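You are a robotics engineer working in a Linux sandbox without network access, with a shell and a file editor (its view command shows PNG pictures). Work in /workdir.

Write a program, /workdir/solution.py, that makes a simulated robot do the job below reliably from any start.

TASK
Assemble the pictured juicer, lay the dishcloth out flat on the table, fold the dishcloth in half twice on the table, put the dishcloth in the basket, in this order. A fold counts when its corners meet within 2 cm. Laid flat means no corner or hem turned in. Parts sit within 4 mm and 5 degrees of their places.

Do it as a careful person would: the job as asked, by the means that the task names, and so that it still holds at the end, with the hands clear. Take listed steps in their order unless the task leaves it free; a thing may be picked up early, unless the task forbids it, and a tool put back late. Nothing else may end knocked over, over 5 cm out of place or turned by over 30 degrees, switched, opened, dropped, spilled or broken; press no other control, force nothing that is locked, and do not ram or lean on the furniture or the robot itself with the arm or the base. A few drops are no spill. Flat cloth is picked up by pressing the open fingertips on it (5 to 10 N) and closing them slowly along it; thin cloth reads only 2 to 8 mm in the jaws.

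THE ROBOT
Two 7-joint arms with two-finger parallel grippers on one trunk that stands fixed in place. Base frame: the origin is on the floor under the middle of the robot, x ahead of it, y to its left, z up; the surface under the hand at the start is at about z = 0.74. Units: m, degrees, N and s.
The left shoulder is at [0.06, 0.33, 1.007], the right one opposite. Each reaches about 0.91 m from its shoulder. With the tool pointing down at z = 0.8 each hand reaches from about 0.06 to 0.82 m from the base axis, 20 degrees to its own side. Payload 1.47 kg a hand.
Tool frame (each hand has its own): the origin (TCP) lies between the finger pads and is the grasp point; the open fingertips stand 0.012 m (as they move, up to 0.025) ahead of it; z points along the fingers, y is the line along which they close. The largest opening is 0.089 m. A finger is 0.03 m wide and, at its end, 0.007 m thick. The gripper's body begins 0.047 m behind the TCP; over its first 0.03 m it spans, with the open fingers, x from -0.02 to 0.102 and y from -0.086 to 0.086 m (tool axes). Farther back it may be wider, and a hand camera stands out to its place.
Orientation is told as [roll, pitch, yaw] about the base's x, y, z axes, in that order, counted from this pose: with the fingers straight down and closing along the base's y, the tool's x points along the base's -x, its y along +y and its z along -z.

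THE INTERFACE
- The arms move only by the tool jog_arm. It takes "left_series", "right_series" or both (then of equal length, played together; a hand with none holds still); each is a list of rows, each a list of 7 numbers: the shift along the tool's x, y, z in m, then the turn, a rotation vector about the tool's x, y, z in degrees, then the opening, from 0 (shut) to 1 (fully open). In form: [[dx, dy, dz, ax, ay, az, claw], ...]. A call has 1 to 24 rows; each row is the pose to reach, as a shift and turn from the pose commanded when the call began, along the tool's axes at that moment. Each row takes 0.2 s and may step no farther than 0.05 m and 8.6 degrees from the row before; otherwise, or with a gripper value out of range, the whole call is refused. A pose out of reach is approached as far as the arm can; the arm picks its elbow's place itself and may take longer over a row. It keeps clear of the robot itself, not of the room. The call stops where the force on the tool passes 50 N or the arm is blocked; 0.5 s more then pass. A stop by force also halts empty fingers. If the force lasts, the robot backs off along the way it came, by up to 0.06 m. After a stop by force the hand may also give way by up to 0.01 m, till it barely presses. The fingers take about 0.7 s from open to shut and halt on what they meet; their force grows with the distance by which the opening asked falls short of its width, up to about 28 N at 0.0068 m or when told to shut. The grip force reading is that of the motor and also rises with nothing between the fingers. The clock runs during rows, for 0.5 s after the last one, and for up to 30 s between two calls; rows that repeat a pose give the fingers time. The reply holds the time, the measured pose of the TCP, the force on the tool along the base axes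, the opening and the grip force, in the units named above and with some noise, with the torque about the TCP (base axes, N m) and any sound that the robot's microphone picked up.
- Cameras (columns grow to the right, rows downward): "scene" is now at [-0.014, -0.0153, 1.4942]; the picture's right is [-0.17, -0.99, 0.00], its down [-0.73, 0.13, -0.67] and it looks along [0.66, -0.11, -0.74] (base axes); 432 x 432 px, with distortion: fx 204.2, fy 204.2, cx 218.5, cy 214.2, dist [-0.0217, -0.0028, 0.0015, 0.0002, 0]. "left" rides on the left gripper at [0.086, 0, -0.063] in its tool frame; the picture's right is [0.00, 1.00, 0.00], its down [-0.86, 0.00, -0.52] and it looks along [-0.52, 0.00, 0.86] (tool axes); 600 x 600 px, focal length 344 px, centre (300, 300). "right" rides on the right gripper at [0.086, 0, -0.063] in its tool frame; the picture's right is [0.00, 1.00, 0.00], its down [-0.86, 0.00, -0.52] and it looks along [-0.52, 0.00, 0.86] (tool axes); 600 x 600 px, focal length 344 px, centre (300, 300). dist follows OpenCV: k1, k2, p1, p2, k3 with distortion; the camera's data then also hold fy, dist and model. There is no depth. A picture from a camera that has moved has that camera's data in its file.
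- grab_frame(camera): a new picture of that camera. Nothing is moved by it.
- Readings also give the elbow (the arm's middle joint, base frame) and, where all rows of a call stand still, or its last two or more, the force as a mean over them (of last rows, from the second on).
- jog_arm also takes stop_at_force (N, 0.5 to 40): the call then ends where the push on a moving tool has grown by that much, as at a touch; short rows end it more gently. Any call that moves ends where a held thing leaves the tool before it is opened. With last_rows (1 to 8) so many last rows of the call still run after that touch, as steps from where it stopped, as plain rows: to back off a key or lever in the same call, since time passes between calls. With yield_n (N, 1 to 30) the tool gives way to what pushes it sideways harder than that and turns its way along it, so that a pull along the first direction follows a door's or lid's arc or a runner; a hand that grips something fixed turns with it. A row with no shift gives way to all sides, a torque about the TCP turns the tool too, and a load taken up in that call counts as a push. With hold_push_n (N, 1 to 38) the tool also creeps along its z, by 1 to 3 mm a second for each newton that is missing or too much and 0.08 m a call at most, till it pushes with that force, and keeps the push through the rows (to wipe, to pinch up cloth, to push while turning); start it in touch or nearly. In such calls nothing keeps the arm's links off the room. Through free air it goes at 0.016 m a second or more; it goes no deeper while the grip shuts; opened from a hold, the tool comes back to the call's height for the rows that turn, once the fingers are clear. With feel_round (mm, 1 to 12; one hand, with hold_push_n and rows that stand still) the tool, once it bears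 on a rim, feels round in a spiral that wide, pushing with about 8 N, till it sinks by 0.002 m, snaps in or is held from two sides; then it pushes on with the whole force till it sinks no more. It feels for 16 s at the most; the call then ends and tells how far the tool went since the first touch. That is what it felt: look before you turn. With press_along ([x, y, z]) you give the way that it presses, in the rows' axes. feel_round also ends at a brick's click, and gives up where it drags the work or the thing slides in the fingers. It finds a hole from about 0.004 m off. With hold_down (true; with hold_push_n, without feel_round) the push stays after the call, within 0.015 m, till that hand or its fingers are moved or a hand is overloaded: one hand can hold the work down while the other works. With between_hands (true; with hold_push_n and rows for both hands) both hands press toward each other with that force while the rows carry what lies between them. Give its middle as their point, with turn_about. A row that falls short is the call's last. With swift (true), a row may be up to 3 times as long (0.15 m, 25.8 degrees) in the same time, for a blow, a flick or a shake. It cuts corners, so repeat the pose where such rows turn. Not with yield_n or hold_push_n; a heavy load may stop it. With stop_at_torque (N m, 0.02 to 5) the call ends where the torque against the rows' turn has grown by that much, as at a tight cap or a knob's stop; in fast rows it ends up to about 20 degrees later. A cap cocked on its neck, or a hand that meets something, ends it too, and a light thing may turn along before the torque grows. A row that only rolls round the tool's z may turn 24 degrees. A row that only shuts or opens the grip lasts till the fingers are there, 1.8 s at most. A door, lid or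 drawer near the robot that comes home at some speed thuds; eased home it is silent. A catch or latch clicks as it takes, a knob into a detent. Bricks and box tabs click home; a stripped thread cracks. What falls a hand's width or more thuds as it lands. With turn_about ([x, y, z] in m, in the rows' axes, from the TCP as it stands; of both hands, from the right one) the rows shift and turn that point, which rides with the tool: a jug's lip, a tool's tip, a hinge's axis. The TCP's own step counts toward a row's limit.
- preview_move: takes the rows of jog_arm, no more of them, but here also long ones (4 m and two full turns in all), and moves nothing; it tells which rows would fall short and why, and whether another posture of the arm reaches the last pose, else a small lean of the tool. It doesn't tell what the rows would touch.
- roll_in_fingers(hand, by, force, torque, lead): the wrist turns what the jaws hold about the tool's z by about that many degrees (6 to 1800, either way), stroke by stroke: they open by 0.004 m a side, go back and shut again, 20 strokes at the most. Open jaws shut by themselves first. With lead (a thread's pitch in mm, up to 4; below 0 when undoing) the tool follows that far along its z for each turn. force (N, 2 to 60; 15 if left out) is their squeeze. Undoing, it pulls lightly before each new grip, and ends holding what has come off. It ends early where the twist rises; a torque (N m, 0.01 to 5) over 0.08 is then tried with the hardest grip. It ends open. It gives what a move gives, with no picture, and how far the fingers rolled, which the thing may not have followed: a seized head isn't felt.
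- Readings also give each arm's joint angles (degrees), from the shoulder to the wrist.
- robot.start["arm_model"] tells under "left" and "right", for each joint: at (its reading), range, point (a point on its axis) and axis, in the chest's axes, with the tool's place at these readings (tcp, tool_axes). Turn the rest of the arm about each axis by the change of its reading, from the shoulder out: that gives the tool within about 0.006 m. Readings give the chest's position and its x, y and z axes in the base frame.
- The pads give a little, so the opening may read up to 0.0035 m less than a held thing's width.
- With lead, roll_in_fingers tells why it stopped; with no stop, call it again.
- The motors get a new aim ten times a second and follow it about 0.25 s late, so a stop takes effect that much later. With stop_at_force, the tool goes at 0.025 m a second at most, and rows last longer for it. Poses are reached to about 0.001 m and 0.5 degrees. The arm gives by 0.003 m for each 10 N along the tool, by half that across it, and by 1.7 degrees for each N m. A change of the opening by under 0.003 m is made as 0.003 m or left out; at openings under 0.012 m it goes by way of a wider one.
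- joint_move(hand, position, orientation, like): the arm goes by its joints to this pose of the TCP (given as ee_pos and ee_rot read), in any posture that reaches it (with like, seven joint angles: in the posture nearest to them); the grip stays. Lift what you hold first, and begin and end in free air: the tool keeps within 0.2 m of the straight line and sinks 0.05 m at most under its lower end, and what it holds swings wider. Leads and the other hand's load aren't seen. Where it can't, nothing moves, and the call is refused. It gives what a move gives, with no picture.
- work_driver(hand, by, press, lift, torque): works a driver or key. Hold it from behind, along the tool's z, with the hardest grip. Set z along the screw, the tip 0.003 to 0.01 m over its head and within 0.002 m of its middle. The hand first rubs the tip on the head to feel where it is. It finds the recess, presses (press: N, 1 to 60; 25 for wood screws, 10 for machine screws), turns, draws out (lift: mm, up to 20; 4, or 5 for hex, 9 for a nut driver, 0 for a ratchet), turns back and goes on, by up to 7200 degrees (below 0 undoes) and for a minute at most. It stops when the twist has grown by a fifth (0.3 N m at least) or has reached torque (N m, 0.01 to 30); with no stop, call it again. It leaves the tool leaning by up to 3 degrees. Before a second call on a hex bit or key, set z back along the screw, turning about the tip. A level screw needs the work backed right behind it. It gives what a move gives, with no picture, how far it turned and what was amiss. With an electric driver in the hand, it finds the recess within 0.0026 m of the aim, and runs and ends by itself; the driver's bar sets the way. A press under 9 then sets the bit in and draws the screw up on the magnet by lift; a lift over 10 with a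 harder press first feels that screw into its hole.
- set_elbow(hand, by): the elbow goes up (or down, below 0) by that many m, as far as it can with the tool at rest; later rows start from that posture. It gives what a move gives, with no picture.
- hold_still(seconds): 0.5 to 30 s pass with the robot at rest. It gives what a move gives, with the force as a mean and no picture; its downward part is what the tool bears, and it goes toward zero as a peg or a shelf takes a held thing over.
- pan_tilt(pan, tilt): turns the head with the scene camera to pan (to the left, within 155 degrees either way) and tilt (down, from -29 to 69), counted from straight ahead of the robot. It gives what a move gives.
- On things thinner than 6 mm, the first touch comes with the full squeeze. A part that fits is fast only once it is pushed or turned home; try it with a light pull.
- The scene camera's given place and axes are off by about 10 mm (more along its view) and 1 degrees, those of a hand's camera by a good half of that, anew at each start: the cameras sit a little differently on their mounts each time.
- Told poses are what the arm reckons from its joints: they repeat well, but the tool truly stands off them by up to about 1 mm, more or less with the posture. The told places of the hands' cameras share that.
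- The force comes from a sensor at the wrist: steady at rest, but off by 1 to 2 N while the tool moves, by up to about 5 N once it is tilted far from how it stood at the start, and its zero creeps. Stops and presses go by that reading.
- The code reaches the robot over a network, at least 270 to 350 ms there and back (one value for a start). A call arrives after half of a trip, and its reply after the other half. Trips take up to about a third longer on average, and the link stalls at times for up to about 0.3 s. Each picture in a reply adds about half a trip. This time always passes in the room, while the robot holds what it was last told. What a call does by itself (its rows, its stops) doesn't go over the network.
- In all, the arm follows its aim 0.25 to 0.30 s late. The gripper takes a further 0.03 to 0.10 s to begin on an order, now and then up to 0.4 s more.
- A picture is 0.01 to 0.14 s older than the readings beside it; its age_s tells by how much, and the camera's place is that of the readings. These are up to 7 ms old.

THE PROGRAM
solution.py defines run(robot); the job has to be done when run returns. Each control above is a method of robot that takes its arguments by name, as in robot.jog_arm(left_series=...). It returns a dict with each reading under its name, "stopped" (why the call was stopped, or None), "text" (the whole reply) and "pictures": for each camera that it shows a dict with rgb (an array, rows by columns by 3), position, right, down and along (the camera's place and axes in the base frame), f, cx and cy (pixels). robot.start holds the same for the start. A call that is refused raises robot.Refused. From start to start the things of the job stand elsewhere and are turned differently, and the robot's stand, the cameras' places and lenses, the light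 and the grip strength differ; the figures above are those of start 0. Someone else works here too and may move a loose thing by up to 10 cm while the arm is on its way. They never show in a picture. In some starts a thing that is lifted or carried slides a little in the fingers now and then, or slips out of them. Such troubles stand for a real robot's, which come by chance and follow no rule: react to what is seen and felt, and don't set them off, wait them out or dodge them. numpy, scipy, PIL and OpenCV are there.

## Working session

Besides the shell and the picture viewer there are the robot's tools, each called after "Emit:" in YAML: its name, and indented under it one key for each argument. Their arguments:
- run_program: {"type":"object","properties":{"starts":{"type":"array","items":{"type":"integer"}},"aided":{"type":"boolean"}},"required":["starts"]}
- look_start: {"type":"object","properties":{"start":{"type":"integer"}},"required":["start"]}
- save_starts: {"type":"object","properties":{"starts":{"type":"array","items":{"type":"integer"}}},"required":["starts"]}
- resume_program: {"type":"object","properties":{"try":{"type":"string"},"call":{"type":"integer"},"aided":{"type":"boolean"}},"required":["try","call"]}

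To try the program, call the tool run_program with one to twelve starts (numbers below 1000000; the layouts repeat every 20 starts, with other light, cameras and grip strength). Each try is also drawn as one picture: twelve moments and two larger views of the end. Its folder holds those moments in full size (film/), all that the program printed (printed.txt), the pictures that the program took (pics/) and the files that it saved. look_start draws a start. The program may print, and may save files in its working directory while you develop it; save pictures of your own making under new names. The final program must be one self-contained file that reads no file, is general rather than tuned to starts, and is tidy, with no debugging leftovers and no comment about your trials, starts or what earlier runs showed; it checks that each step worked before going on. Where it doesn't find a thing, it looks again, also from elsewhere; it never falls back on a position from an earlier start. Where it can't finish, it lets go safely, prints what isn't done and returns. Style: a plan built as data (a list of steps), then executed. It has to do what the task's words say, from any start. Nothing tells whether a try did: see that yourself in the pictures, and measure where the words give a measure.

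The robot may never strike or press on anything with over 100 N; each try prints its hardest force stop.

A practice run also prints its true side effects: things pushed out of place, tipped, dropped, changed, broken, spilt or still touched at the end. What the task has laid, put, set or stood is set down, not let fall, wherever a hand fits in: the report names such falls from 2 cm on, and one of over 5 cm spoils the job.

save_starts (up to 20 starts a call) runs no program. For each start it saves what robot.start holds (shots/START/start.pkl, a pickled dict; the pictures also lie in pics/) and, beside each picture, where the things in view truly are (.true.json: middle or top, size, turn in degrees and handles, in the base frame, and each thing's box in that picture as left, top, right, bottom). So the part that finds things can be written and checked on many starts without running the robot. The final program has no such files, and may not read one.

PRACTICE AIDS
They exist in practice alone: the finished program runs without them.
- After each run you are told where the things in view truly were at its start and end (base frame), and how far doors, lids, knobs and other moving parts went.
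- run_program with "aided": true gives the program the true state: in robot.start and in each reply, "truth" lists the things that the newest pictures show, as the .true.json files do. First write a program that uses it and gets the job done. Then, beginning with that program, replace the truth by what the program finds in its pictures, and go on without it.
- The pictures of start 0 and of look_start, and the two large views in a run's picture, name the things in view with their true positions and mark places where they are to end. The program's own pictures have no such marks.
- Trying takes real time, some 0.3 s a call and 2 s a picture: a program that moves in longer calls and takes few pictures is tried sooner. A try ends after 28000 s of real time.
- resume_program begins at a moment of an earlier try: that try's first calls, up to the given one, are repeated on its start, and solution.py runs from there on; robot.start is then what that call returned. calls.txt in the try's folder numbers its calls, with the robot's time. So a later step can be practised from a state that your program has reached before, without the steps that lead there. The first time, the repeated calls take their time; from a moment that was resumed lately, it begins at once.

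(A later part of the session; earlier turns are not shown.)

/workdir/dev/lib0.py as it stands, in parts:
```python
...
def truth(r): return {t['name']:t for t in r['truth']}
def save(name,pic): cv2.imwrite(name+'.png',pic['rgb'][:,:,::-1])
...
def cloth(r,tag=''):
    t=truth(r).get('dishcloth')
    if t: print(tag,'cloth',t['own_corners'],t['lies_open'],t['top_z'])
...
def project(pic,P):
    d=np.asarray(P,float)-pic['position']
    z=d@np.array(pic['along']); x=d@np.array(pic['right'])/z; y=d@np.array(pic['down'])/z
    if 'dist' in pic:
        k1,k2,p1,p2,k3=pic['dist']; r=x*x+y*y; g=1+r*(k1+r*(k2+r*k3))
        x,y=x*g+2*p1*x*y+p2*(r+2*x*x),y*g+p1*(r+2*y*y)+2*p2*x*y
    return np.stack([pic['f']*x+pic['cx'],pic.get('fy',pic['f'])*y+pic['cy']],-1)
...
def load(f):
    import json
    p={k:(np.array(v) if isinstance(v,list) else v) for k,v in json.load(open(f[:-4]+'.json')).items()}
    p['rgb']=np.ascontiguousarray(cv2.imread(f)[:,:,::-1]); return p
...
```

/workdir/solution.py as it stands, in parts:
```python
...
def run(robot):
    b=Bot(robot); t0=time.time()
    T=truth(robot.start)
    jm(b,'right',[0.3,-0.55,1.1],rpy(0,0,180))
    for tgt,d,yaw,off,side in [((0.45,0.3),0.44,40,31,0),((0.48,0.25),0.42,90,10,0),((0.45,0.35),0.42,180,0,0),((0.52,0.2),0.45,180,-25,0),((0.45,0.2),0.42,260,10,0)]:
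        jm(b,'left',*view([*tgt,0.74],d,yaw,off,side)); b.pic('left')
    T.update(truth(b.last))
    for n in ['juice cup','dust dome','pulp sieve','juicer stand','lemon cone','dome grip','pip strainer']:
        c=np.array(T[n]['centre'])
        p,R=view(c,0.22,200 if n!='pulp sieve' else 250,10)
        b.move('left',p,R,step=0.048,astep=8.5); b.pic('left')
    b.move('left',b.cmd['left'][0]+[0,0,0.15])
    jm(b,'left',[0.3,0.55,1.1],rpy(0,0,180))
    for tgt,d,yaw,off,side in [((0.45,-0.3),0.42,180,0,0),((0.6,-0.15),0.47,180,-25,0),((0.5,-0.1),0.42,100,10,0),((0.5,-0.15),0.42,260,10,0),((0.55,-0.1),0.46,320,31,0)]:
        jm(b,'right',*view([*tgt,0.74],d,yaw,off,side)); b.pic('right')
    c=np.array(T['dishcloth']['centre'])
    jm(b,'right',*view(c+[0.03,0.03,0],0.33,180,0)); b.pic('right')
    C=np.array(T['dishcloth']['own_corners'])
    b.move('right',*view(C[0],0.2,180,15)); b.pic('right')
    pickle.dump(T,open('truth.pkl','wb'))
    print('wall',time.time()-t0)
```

View /workdir/v/m.png

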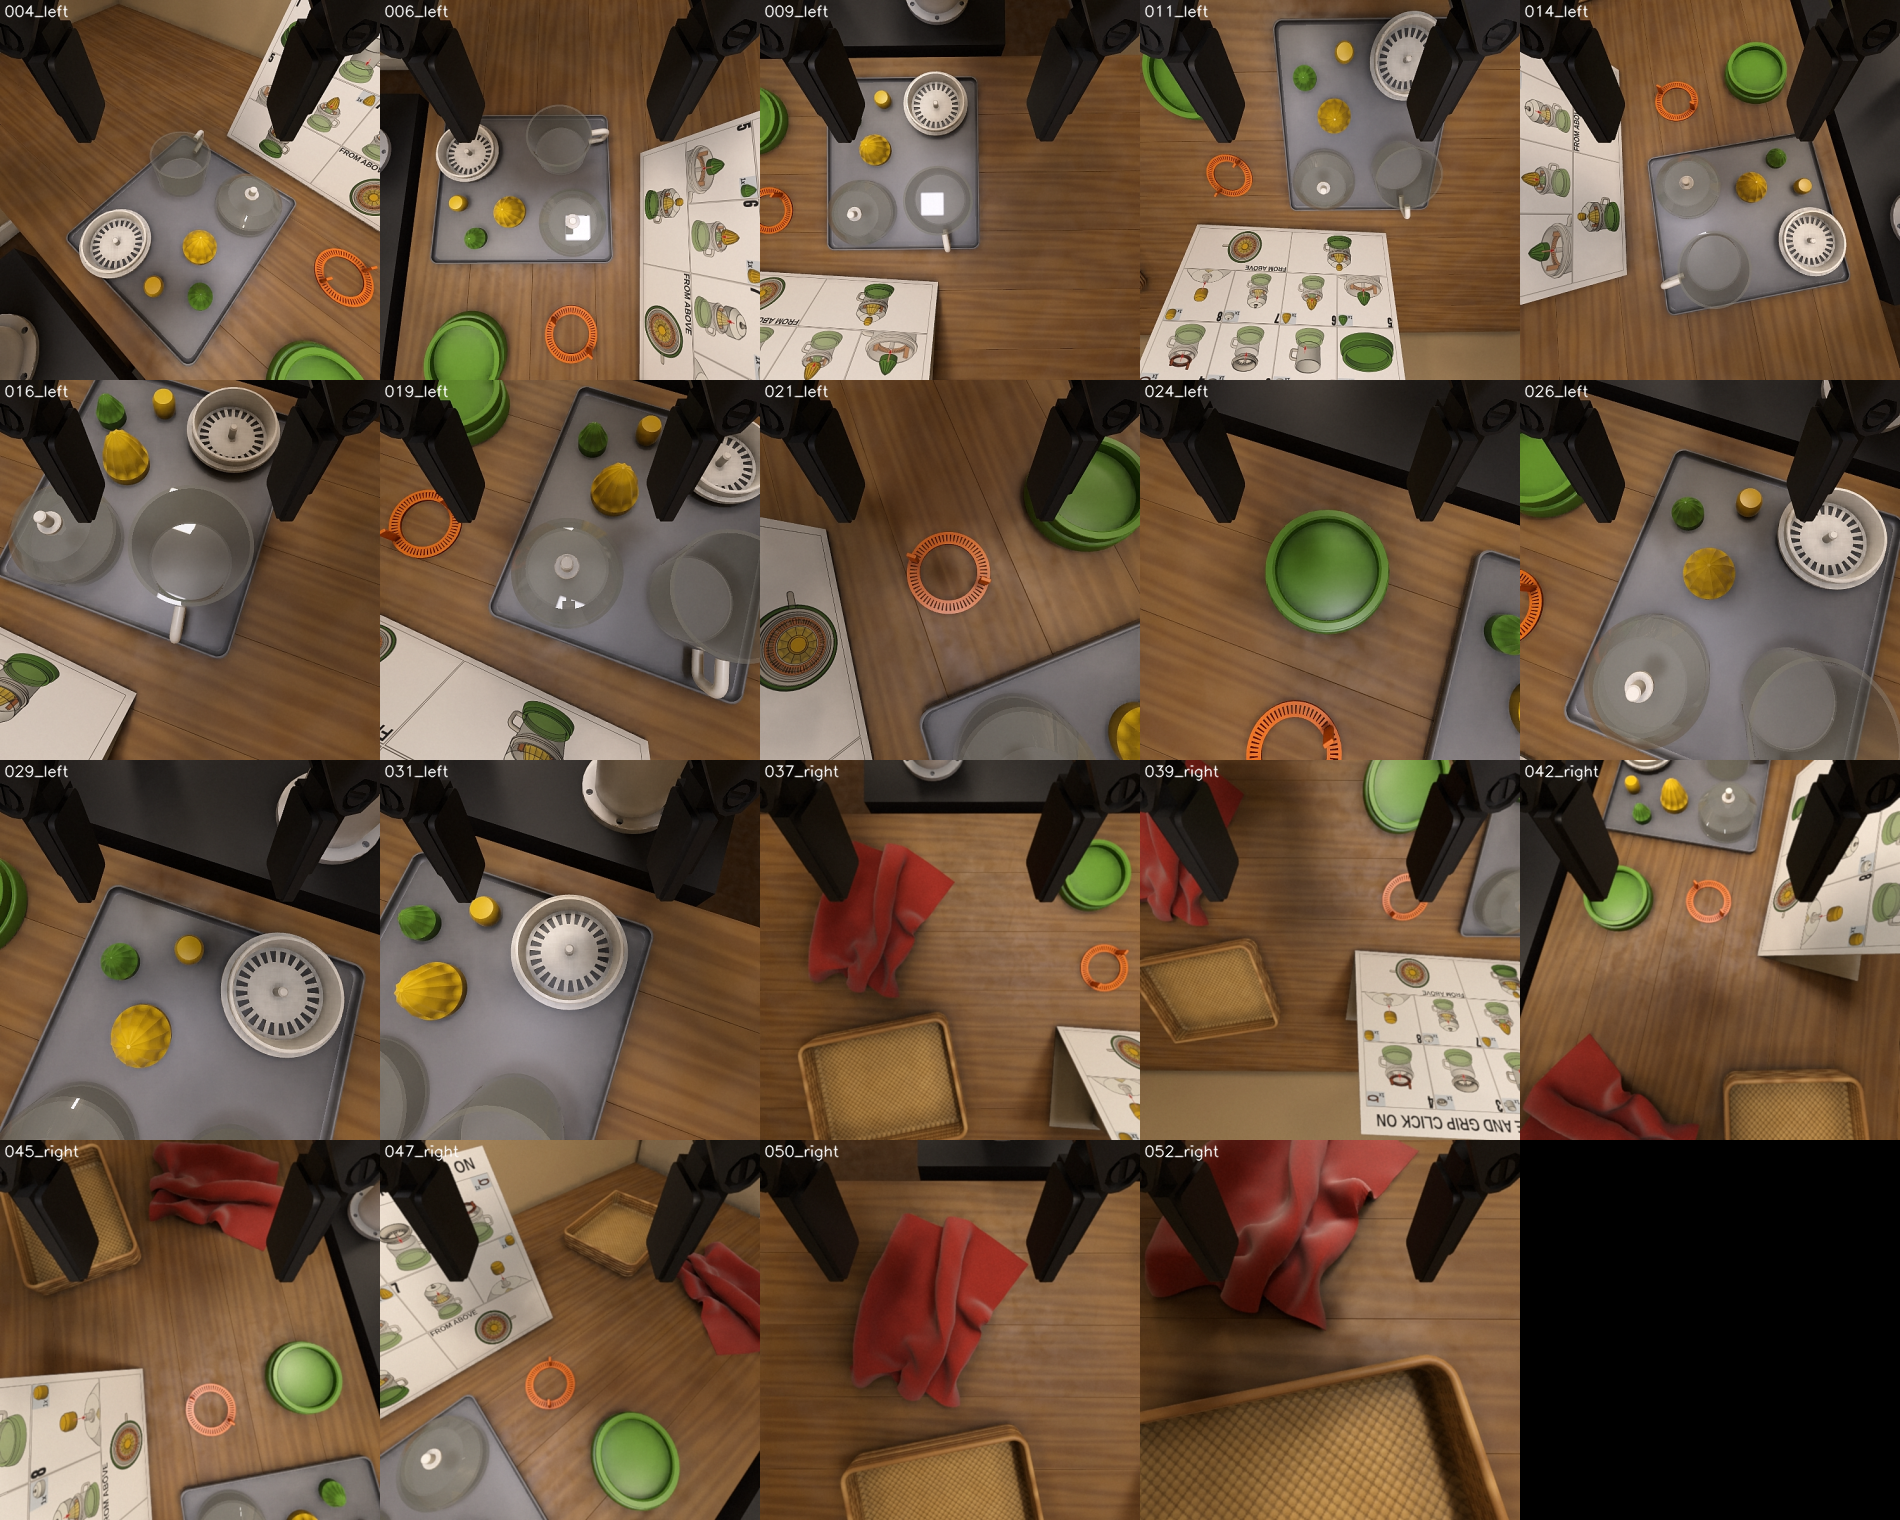

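```bash
cd /workdir
cat > dev/cal.py <<'EOF'
exec(open('/workdir/dev/lib0.py').read())
import glob, itertools
from scipy.optimize import least_squares
def axes(p): return np.column_stack([p['right'],p['down'],p['along']])
def matches(pics):
    sift=cv2.SIFT_create(nfeatures=1500,contrastThreshold=0.02)
    F=[]
    for p in pics:
        g=cv2.cvtColor(p['rgb'],cv2.COLOR_RGB2GRAY)
        m=cv2.erode((cv2.blur(g,(5,5))>30).astype(np.uint8),np.ones((9,9),np.uint8))
        k,d=sift.detectAndCompute(g,m)
        uv=np.array([q.pt for q in k])
        F.append((np.column_stack([(uv-[p['cx'],p['cy']])/p['f'],np.ones(len(uv))]),np.sqrt(d/d.sum(1,keepdims=True))))
    out=[]
    for i,j in itertools.combinations(range(len(pics)),2):
        for a,b in cv2.BFMatcher().knnMatch(F[i][1],F[j][1],k=2):
            if a.distance<0.8*b.distance: out.append((i,j,*F[i][0][a.queryIdx],*F[j][0][a.trainIdx]))
    return np.array(out)
def calib(pics,M,extra=False):
    A=np.array([axes(p) for p in pics]); C=np.array([p['position'] for p in pics])
    def geo(x,M):
        i,j=M[:,0].astype(int),M[:,1].astype(int)
        B=A@Rot.from_rotvec(x[3:6]).as_matrix(); P=C+A@x[:3]
        def ray(k,r):
            r=r.copy()
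            if extra: r[:,:2]=(r[:,:2]-x[7:9]*0)*(1+x[6]+x[7]*(r[:,:2]**2).sum(1,keepdims=True))
            d=np.einsum('nab,nb->na',B[k],r); return d/np.linalg.norm(d,axis=1,keepdims=True)
        u,v=ray(i,M[:,2:5]),ray(j,M[:,5:8]); w=P[j]-P[i]; n=np.cross(u,v); nn=np.linalg.norm(n,axis=1)+1e-9
        s=np.einsum('na,na->n',np.cross(w,v),n)/nn**2
        return np.einsum('na,na->n',w,n)/nn, P[i]+u*s[:,None], nn
    x=np.zeros(9 if extra else 6)
    sig=np.array([.005]*3+[.01]*3+[.02]*3)[:len(x)]
    for gate in (0.025,0.008,0.003,0.0015):
        e,X,nn=geo(x,M); ok=(abs(e)<gate)&(X[:,2]>0.70)&(X[:,2]<1.03)&(nn>0.05)
        r=least_squares(lambda x:np.r_[geo(x,M[ok])[0],0.0005*x/sig],x,loss='soft_l1',f_scale=gate/4,x_scale=sig); x=r.x
    cov=np.linalg.inv(r.jac.T@r.jac)*np.std(r.fun)**2
    e,X,nn=geo(x,M[ok])
    return x,ok.sum(),np.std(e),np.sqrt(np.diag(cov)),X
def fixed(p,x):
    q=dict(p); A=axes(p); B=A@Rot.from_rotvec(x[3:6]).as_matrix()
    q['position']=p['position']+A@x[:3]; q['right'],q['down'],q['along']=B.T; return q
if __name__=='__main__':
    np.set_printoptions(precision=2,suppress=True,linewidth=170)
    for d in sorted(glob.glob('/workdir/runs/007_*')):
        for h in ('left','right'):
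            fs=sorted(glob.glob(d+f'/pics/*_{h}.png'))[1:]
            for sel in (fs[:5],fs):
                pics=[load(f) for f in sel]; t=time.time()
                M=matches(pics)
                for ex in (False,True)[:1+(sel is fs)]:
                    x,n,s,sd,X=calib(pics,M,ex)
                    print(d[-7:],h,len(sel),len(M),n,'res %.2f'%(s*1e3),x[:3]*1e3,np.degrees(x[3:6]),x[6:8]*100,'sd',sd[:3]*1e3,np.degrees(sd[3:6]),'%.1fs'%(time.time()-t))
EOF
python3 dev/cal.py
```

```text
_start0 left 5 1121 514 res 0.51 [0.73 0.74 7.37] [ 0.14 -0.19 -0.31] [] sd [0.21 0.21 0.29] [0.03 0.03 0.04] 0.8s
_start0 left 12 3719 878 res 0.54 [0.7  0.93 7.73] [ 0.16 -0.18 -0.31] [] sd [0.11 0.14 0.21] [0.02 0.01 0.02] 2.0s
_start0 left 12 3719 879 res 0.54 [0.71 0.86 7.9 ] [ 0.15 -0.19 -0.31] [-0.05  0.11] sd [0.12 0.15 0.3 ] [0.02 0.01 0.02] 2.2s
_start0 right 5 796 386 res 0.57 [ 6.23 -8.77  6.15] [ 0.22  0.31 -0.04] [] sd [0.26 0.21 0.51] [0.02 0.03 0.04] 0.9s
_start0 right 7 1127 401 res 0.57 [ 6.36 -8.76  6.33] [ 0.22  0.29 -0.01] [] sd [0.26 0.2  0.52] [0.02 0.03 0.04] 1.0s
_start0 right 7 1127 410 res 0.56 [ 6.42 -8.41  7.08] [ 0.25  0.27 -0.04] [-0.86  0.68] sd [0.29 0.25 0.91] [0.03 0.04 0.04] 1.1s
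start14 left 5 812 248 res 0.65 [-0.82 10.22  2.17] [ 0.48 -0.22  0.16] [] sd [0.3  0.39 0.57] [0.05 0.03 0.06] 0.7s
start14 left 12 2914 498 res 0.67 [-1.16 10.23  1.87] [ 0.47 -0.18  0.05] [] sd [0.19 0.24 0.35] [0.03 0.02 0.03] 1.8s
start14 left 12 2914 497 res 0.67 [-1.22 10.36  1.71] [ 0.49 -0.17  0.06] [ 0.11 -0.25] sd [0.19 0.24 0.53] [0.03 0.02 0.03] 2.0s
start14 right 5 459 219 res 0.57 [ 0.57  4.07 16.46] [-0.27  0.09 -0.17] [] sd [0.28 0.22 0.65] [0.02 0.03 0.05] 0.6s
start14 right 7 701 240 res 0.55 [ 0.49  4.05 16.17] [-0.27  0.1  -0.18] [] sd [0.26 0.22 0.54] [0.02 0.03 0.04] 0.8s
start14 right 7 701 243 res 0.57 [ 0.49  4.14 15.72] [-0.26  0.1  -0.17] [ 0.01 -0.15] sd [0.28 0.25 0.98] [0.03 0.03 0.04] 0.9s
start16 left 5 856 317 res 0.66 [ 0.65  4.27 -1.88] [-0.16 -0.7  -0.24] [] sd [0.25 0.31 0.48] [0.04 0.03 0.04] 0.7s
start16 left 12 3394 573 res 0.69 [ 0.19  3.31 -2.51] [-0.26 -0.65 -0.27] [] sd [0.2  0.24 0.4 ] [0.03 0.02 0.03] 1.7s
start16 left 12 3394 582 res 0.68 [ 0.07  3.27 -3.92] [-0.25 -0.64 -0.26] [-0.39 -0.18] sd [0.18 0.23 0.48] [0.03 0.02 0.03] 1.9s
start16 right 5 393 144 res 0.59 [-2.37 -0.53  6.57] [-0.25  0.58  0.66] [] sd [0.38 0.38 0.73] [0.04 0.04 0.05] 0.7s
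start16 right 7 950 314 res 0.48 [-1.43 -1.05  7.04] [-0.3   0.49  0.57] [] sd [0.17 0.2  0.42] [0.02 0.02 0.02] 1.3s
start16 right 7 950 312 res 0.46 [-1.37 -0.85  6.72] [-0.28  0.48  0.59] [ 0.16 -0.27] sd [0.17 0.24 0.48] [0.03 0.02 0.02] 1.3s
_start3 left 5 1020 446 res 0.55 [ 0.3   1.41 -9.67] [-0.22 -0.5   0.81] [] sd [0.23 0.23 0.34] [0.03 0.02 0.04] 0.6s
_start3 left 12 3381 817 res 0.57 [-0.17  1.33 -9.84] [-0.23 -0.45  0.79] [] sd [0.13 0.16 0.24] [0.02 0.01 0.02] 1.6s
_start3 left 12 3381 816 res 0.57 [-0.19  1.34 -9.85] [-0.22 -0.45  0.8 ] [ 0.02 -0.01] sd [0.14 0.17 0.31] [0.02 0.01 0.02] 1.8s
_start3 right 5 469 196 res 0.47 [ 4.78 -0.44 -9.07] [ 0.15 -0.1  -0.04] [] sd [0.32 0.26 0.54] [0.03 0.03 0.03] 0.8s
_start3 right 7 899 293 res 0.45 [ 4.52 -0.49 -8.92] [ 0.15 -0.07 -0.02] [] sd [0.24 0.19 0.44] [0.02 0.02 0.03] 1.2s
_start3 right 7 899 296 res 0.48 [ 4.49 -0.5  -8.77] [ 0.15 -0.07 -0.03] [0.03 0.17] sd [0.26 0.22 0.58] [0.02 0.03 0.03] 1.3s
_start5 left 5 851 326 res 0.57 [-4.23  4.53  1.42] [ 0.49  0.02 -0.32] [] sd [0.33 0.28 0.38] [0.04 0.04 0.04] 0.6s
_start5 left 12 2689 552 res 0.65 [-4.26  4.16  0.27] [ 0.47  0.02 -0.22] [] sd [0.21 0.23 0.33] [0.03 0.03 0.04] 1.5s
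_start5 left 12 2689 558 res 0.66 [-4.22  4.25  0.33] [ 0.49  0.01 -0.22] [ 0.25 -0.14] sd [0.23 0.24 0.53] [0.03 0.03 0.04] 1.6s
_start5 right 5 775 354 res 0.53 [ 1.53 -1.97 16.72] [-0.06 -0.15 -0.2 ] [] sd [0.21 0.17 0.44] [0.02 0.03 0.04] 0.8s
_start5 right 7 981 363 res 0.52 [ 1.51 -2.01 16.78] [-0.07 -0.15 -0.19] [] sd [0.2  0.16 0.4 ] [0.02 0.03 0.04] 1.3s
_start5 right 7 981 366 res 0.53 [ 1.35 -1.78 17.69] [-0.02 -0.12 -0.24] [0.52 0.05] sd [0.22 0.21 1.04] [0.03 0.03 0.04] 1.4s
_start7 left 5 906 383 res 0.57 [-1.8  -1.56 -3.63] [-0.65  0.06  0.32] [] sd [0.26 0.26 0.35] [0.04 0.03 0.04] 0.7s
_start7 left 12 2780 571 res 0.64 [-1.49 -1.58 -4.3 ] [-0.64  0.01  0.4 ] [] sd [0.22 0.24 0.33] [0.03 0.03 0.03] 1.6s
_start7 left 12 2780 564 res 0.63 [-1.33 -1.31 -2.94] [-0.61 -0.01  0.4 ] [0.37 0.13] sd [0.22 0.24 0.6 ] [0.03 0.03 0.03] 1.7s
_start7 right 5 1224 458 res 0.49 [-4.19  0.54 -1.53] [-0.15  0.14 -0.09] [] sd [0.19 0.15 0.3 ] [0.02 0.02 0.03] 1.0s
_start7 right 7 1688 578 res 0.47 [-4.9   0.6  -1.71] [-0.14  0.23 -0.03] [] sd [0.15 0.13 0.26] [0.02 0.02 0.02] 1.9s
_start7 right 7 1688 579 res 0.47 [-4.88  0.61 -2.25] [-0.14  0.23 -0.04] [-0.27  0.01] sd [0.16 0.13 0.41] [0.02 0.02 0.02] 2.0s
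```

```bash
cd /workdir; cat > dev/data.py <<'EOF'
__name__='x'
exec(open('/workdir/dev/cal.py').read())
import os
def dataset(d,h,n=None):
    fs=sorted(glob.glob(d+f'/pics/*_{h}.png'))[1:]
    pics=[load(f) for f in fs]
    c=f'/workdir/dev/cache_{os.path.basename(d)}_{h}.npy'
    if not os.path.exists(c): np.save(c,calib(pics[:n],matches(pics[:n]))[0])
    x=np.load(c)
    return [fixed(p,x) for p in pics]
EOF
cat > dev/prof.py <<'EOF'
exec(open('/workdir/dev/data.py').read())
names=['juicer stand','juice cup','pip strainer','pulp sieve','lime cone','lemon cone','dust dome','dome grip']
rs=np.arange(0.002,0.07,0.00025); zs=np.arange(0.085,-0.004,-0.00025); th=np.linspace(0,2*np.pi,72,endpoint=False)
maps={n:0 for n in names}
for d in sorted(glob.glob('/workdir/runs/007_*')):
    T=pickle.load(open(d+'/truth.pkl','rb'))
    pics=dataset(d,'left')
    for p in pics:
        g=cv2.GaussianBlur(np.log(p['rgb'].astype(np.float32)+20),(0,0),0.7)
        gx=cv2.Sobel(g,cv2.CV_32F,1,0); gy=cv2.Sobel(g,cv2.CV_32F,0,1)
        mag=np.sqrt((gx**2+gy**2).sum(2)); mag=mag/(cv2.GaussianBlur(mag,(0,0),3)+0.05)
        for n in names:
            c=np.array(T[n]['centre']); z0=T[n]['foot_top_z'][0]
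            if n=='juice cup':
                a=math.radians(T[n]['yaw']); c=c-0.018*np.array([math.cos(a),math.sin(a),0])
            uv=project(p,c)
            if not(60<uv[0]<540 and 60<uv[1]<400): continue
            w=(0.25/np.linalg.norm(c-p['position']))**3
            R,Z=np.meshgrid(rs,zs); acc=0
            for a in th[::2]:
                uv=project(p,np.stack([c[0]+R*np.cos(a),c[1]+R*np.sin(a),Z+z0],-1)).astype(np.float32)
                acc=acc+cv2.remap(mag,uv[...,0],uv[...,1],cv2.INTER_LINEAR)
            maps[n]=maps[n]+w*acc
ims=[]
for n in names:
    m=maps[n]; m=np.clip((m-np.percentile(m,20))/(m.max()-np.percentile(m,20)),0,1)
    im=cv2.applyColorMap((m*255).astype(np.uint8),cv2.COLORMAP_INFERNO); im=cv2.resize(im,None,fx=1.6,fy=1.6)
    cv2.putText(im,n,(5,15),0,0.5,(255,255,255))
    for r in range(10,70,10): cv2.putText(im,'|%d'%r,(int((r/1000-rs[0])/0.00025*1.6)-2,im.shape[0]-3),0,0.4,(255,255,255))
    for z in range(0,90,10): cv2.putText(im,'-%d'%z,(0,int((zs[0]-z/1000)/0.00025*1.6)+4),0,0.4,(255,255,255))
    ims.append(im)
    pk=(m==cv2.dilate(m,np.ones((21,7))))&(m>0.45)
    print(n,[(round(rs[j]*1e3,1),round(zs[i]*1e3,1),round(float(m[i,j]),2)) for i,j in sorted(zip(*np.nonzero(pk)),key=lambda ij:-m[ij])[:10]].__repr__().replace('np.float64',''))
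cv2.imwrite('/workdir/v/a.png',np.vstack([np.hstack(ims[:4]),np.hstack(ims[4:])]))
EOF
time python3 dev/prof.py
```

```text
juicer stand [((62.3), (20.7), 1.0), ((60.0), (26.2), 0.97), ((50.8), (26.0), 0.95), ((51.5), (13.7), 0.85), ((55.0), (14.2), 0.83), ((53.8), (25.2), 0.74), ((56.5), (-0.0), 0.73)]
juice cup [((49.3), (1.2), 1.0), ((47.0), (5.0), 0.98), ((51.5), (75.5), 0.54), ((55.5), (75.2), 0.52), ((53.5), (71.0), 0.45)]
pip strainer [((60.3), (16.2), 1.0), ((4.8), (3.7), 0.67), ((50.3), (26.0), 0.62), ((4.3), (17.7), 0.6), ((31.8), (4.5), 0.59), ((42.3), (4.2), 0.54), ((2.0), (-3.3), 0.51), ((51.8), (20.5), 0.47)]
pulp sieve [((31.0), (-0.0), 1.0), ((45.8), (1.5), 0.88), ((40.8), (2.5), 0.66), ((42.0), (-3.5), 0.63), ((36.5), (13.2), 0.56), ((31.3), (17.0), 0.56), ((31.5), (29.5), 0.54), ((36.5), (-4.0), 0.5), ((35.5), (3.2), 0.49), ((35.5), (6.2), 0.49)]
lime cone [((19.0), (9.7), 1.0), ((2.0), (33.7), 0.55), ((8.8), (28.2), 0.46)]
lemon cone [((29.0), (8.7), 1.0), ((2.0), (54.0), 0.78), ((13.3), (43.5), 0.5), ((22.8), (28.7), 0.5)]
dust dome [((11.8), (53.5), 1.0), ((6.0), (67.7), 0.62), ((5.5), (54.2), 0.6), ((40.0), (50.7), 0.59), ((59.3), (30.5), 0.57), ((8.5), (64.2), 0.49)]
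dome grip [((12.5), (21.5), 1.0), ((15.0), (12.7), 0.82)]
real	0m45.106s
user	0m47.727s
sys	0m1.692s
```

View /workdir/v/a.png

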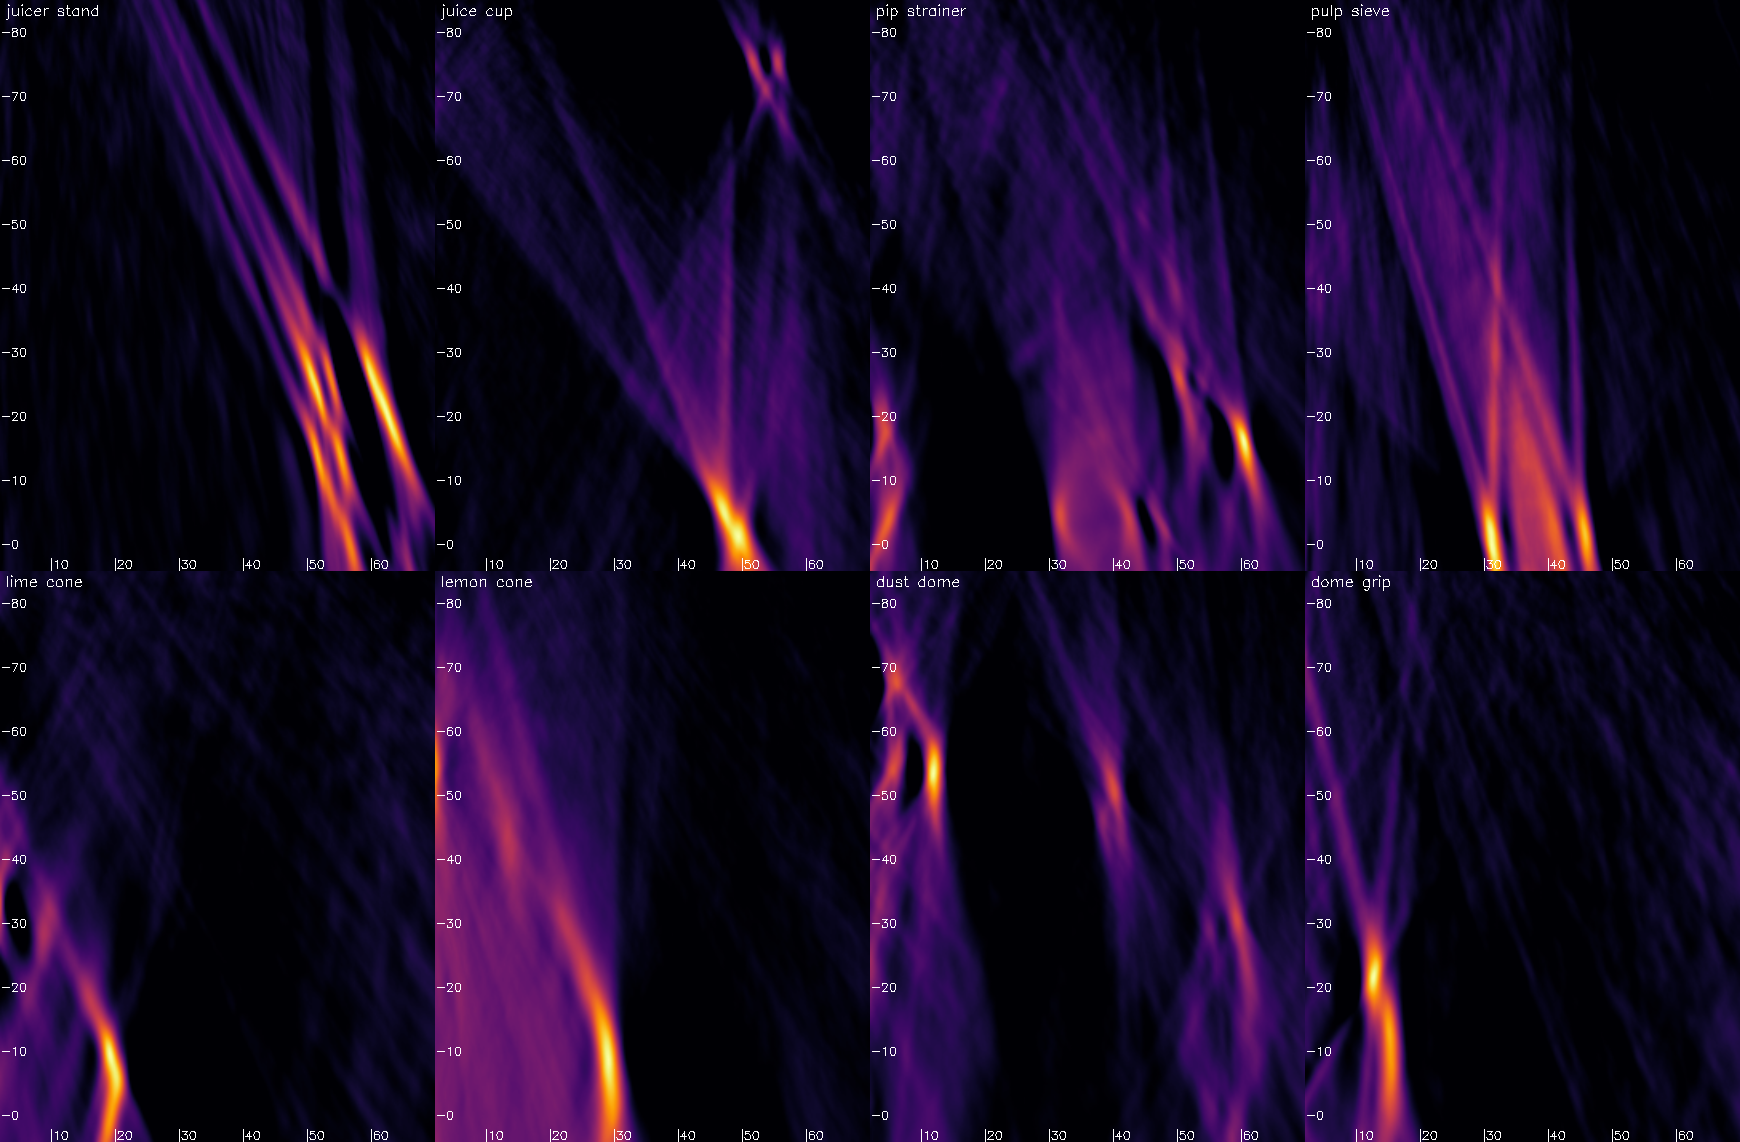

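```bash
cd /workdir
cat > dev/col.py <<'EOF'
exec(open('/workdir/dev/data.py').read())
import json
W=900; im=np.full((W,W,3),30,np.uint8)
def put(a,b,c): cv2.circle(im,(int((a+1.2)*280),int(W-(b+0.6)*200)),1,c,-1)
cols={'juicer stand':(0,255,0),'lime cone':(0,140,0),'lemon cone':(0,255,255),'dome grip':(0,160,160),'pulp sieve':(0,128,255),'pip strainer':(255,255,255),'dishcloth':(0,0,255),'table':(40,80,130),'tray':(255,130,130),'basket':(255,0,255)}
rng=np.random.default_rng(0)
meds=[]
def handle(p,T):
    L=np.log(cv2.GaussianBlur(p['rgb'],(0,0),1).astype(np.float32)+6); A=L[...,0]-L[...,1]; B=L[...,1]-L[...,2]
    wood=(A>0.22)&(A<0.7)&(B>0.3)&(B<1.1)&(L[...,0]>3.8)
    a0,b0=np.median(A[wood]),np.median(B[wood]); meds.append((a0,b0,np.median(np.exp(L[...,1][wood]))))
    S={'juicer stand':(0,.04,.76),'lime cone':(0,.008,.76),'lemon cone':(0,.015,.77),'dome grip':(0,.004,.76),'pulp sieve':(.037,.039,.742),'pip strainer':(.012,.02,.748),'dishcloth':(0,.07,.76),'table':(.08,.09,.74),'tray':(.04,.045,.744),'basket':(0,.07,.745)}
    for n,(r0,r1,z) in S.items():
        t=T.get({'table':'juicer stand','tray':'lemon cone'}.get(n,n))
        if not t: continue
        r=rng.uniform(r0,r1,12); a=rng.uniform(0,6.3,12)
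        for u,v in project(p,np.c_[t['centre'][0]+r*np.cos(a),t['centre'][1]+r*np.sin(a),np.full(12,z)]).astype(int):
            if 0<u<599 and 0<v<370: put(A[v,u]-a0+.42,B[v,u]-b0+.6,cols[n])
for d in sorted(glob.glob('/workdir/runs/007_*')):
    T=pickle.load(open(d+'/truth.pkl','rb'))
    for h in ('left','right'):
        for p in dataset(d,h): handle(p,T)
for i in range(20):
    for h in ('left','right'):
        f=f'/workdir/shots/{i}/pics/000_{h}'
        handle(load(f+'.png'),{t['name']:t for t in json.load(open(f+'.true.json'))['things']})
for a in np.arange(-1,2,0.25): cv2.putText(im,'|%.2f'%a,(int((a+1.2)*280),W-5),0,0.4,(255,255,255))
for b in np.arange(-.5,3.9,0.25): cv2.putText(im,'-%.2f'%b,(0,int(W-(b+0.6)*200)+4),0,0.4,(255,255,255))
cv2.imwrite('/workdir/v/a.png',im)
print(np.percentile(meds,[0,5,50,95,100],axis=0))
EOF
python3 dev/col.py
```

```text
[[  0.26469231   0.41689396  69.        ]
 [  0.3041718    0.46101813  76.99999237]
 [  0.34759402   0.54536915  92.        ]
 [  0.39819646   0.61110524 111.34999962]
 [  0.42050314   0.63127184 128.99998474]]
```

View /workdir/v/a.png

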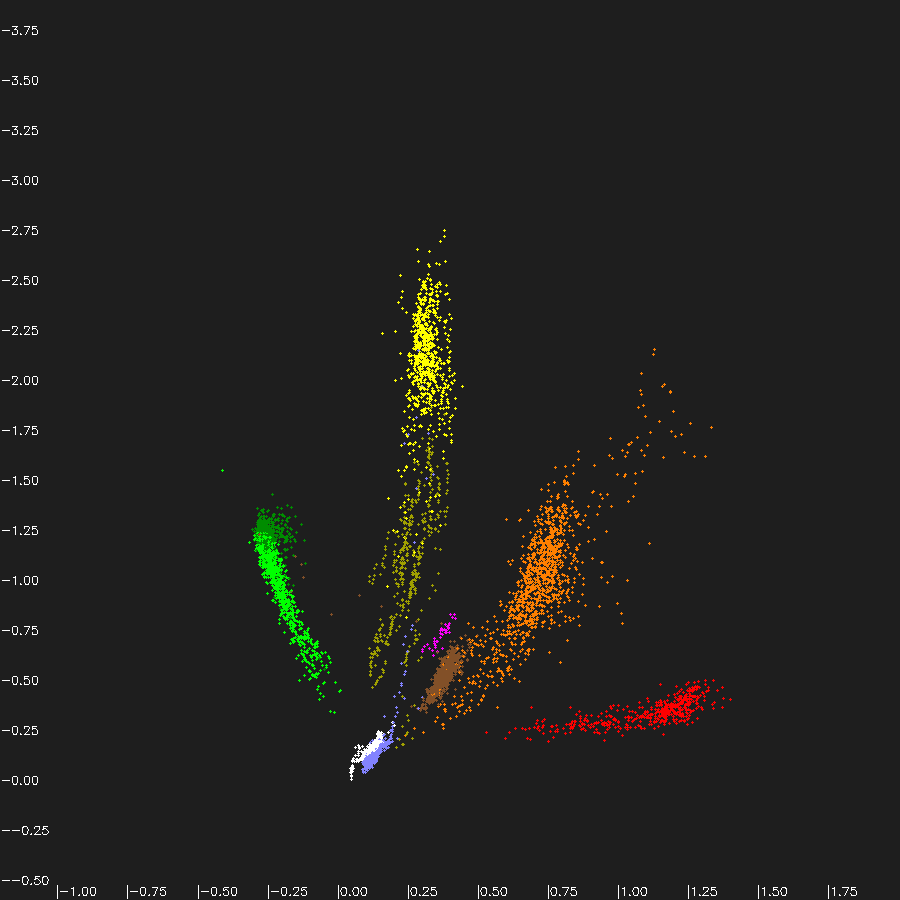

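```bash
cd /workdir; cat > dev/crop.py <<'EOF'
import cv2,numpy as np
def c(f,x,y,s):
    im=cv2.imread(f)[::-1,::-1]
    return cv2.resize(im[max(0,y-s):y+s,max(0,x-s):x+s],(400,400),interpolation=cv2.INTER_CUBIC)
A='runs/003_start0/pics/';B='runs/007_start7/pics/'
ims=[c(A+'020_left.png',215,155,70),c(A+'022_left.png',300,335,90),c(B+'021_left.png',300,300,90),c(A+'030_left.png',300,110,105),
c(A+'032_left.png',130,275,115),c(A+'034_left.png',260,115,85),c(A+'032_left.png',350,240,110),c(A+'011_left.png',360,440,70)]
cv2.imwrite('v/a.png',np.vstack([np.hstack(ims[:4]),np.hstack(ims[4:])]))
EOF
python3 dev/crop.py
```

```text
(no output)
```

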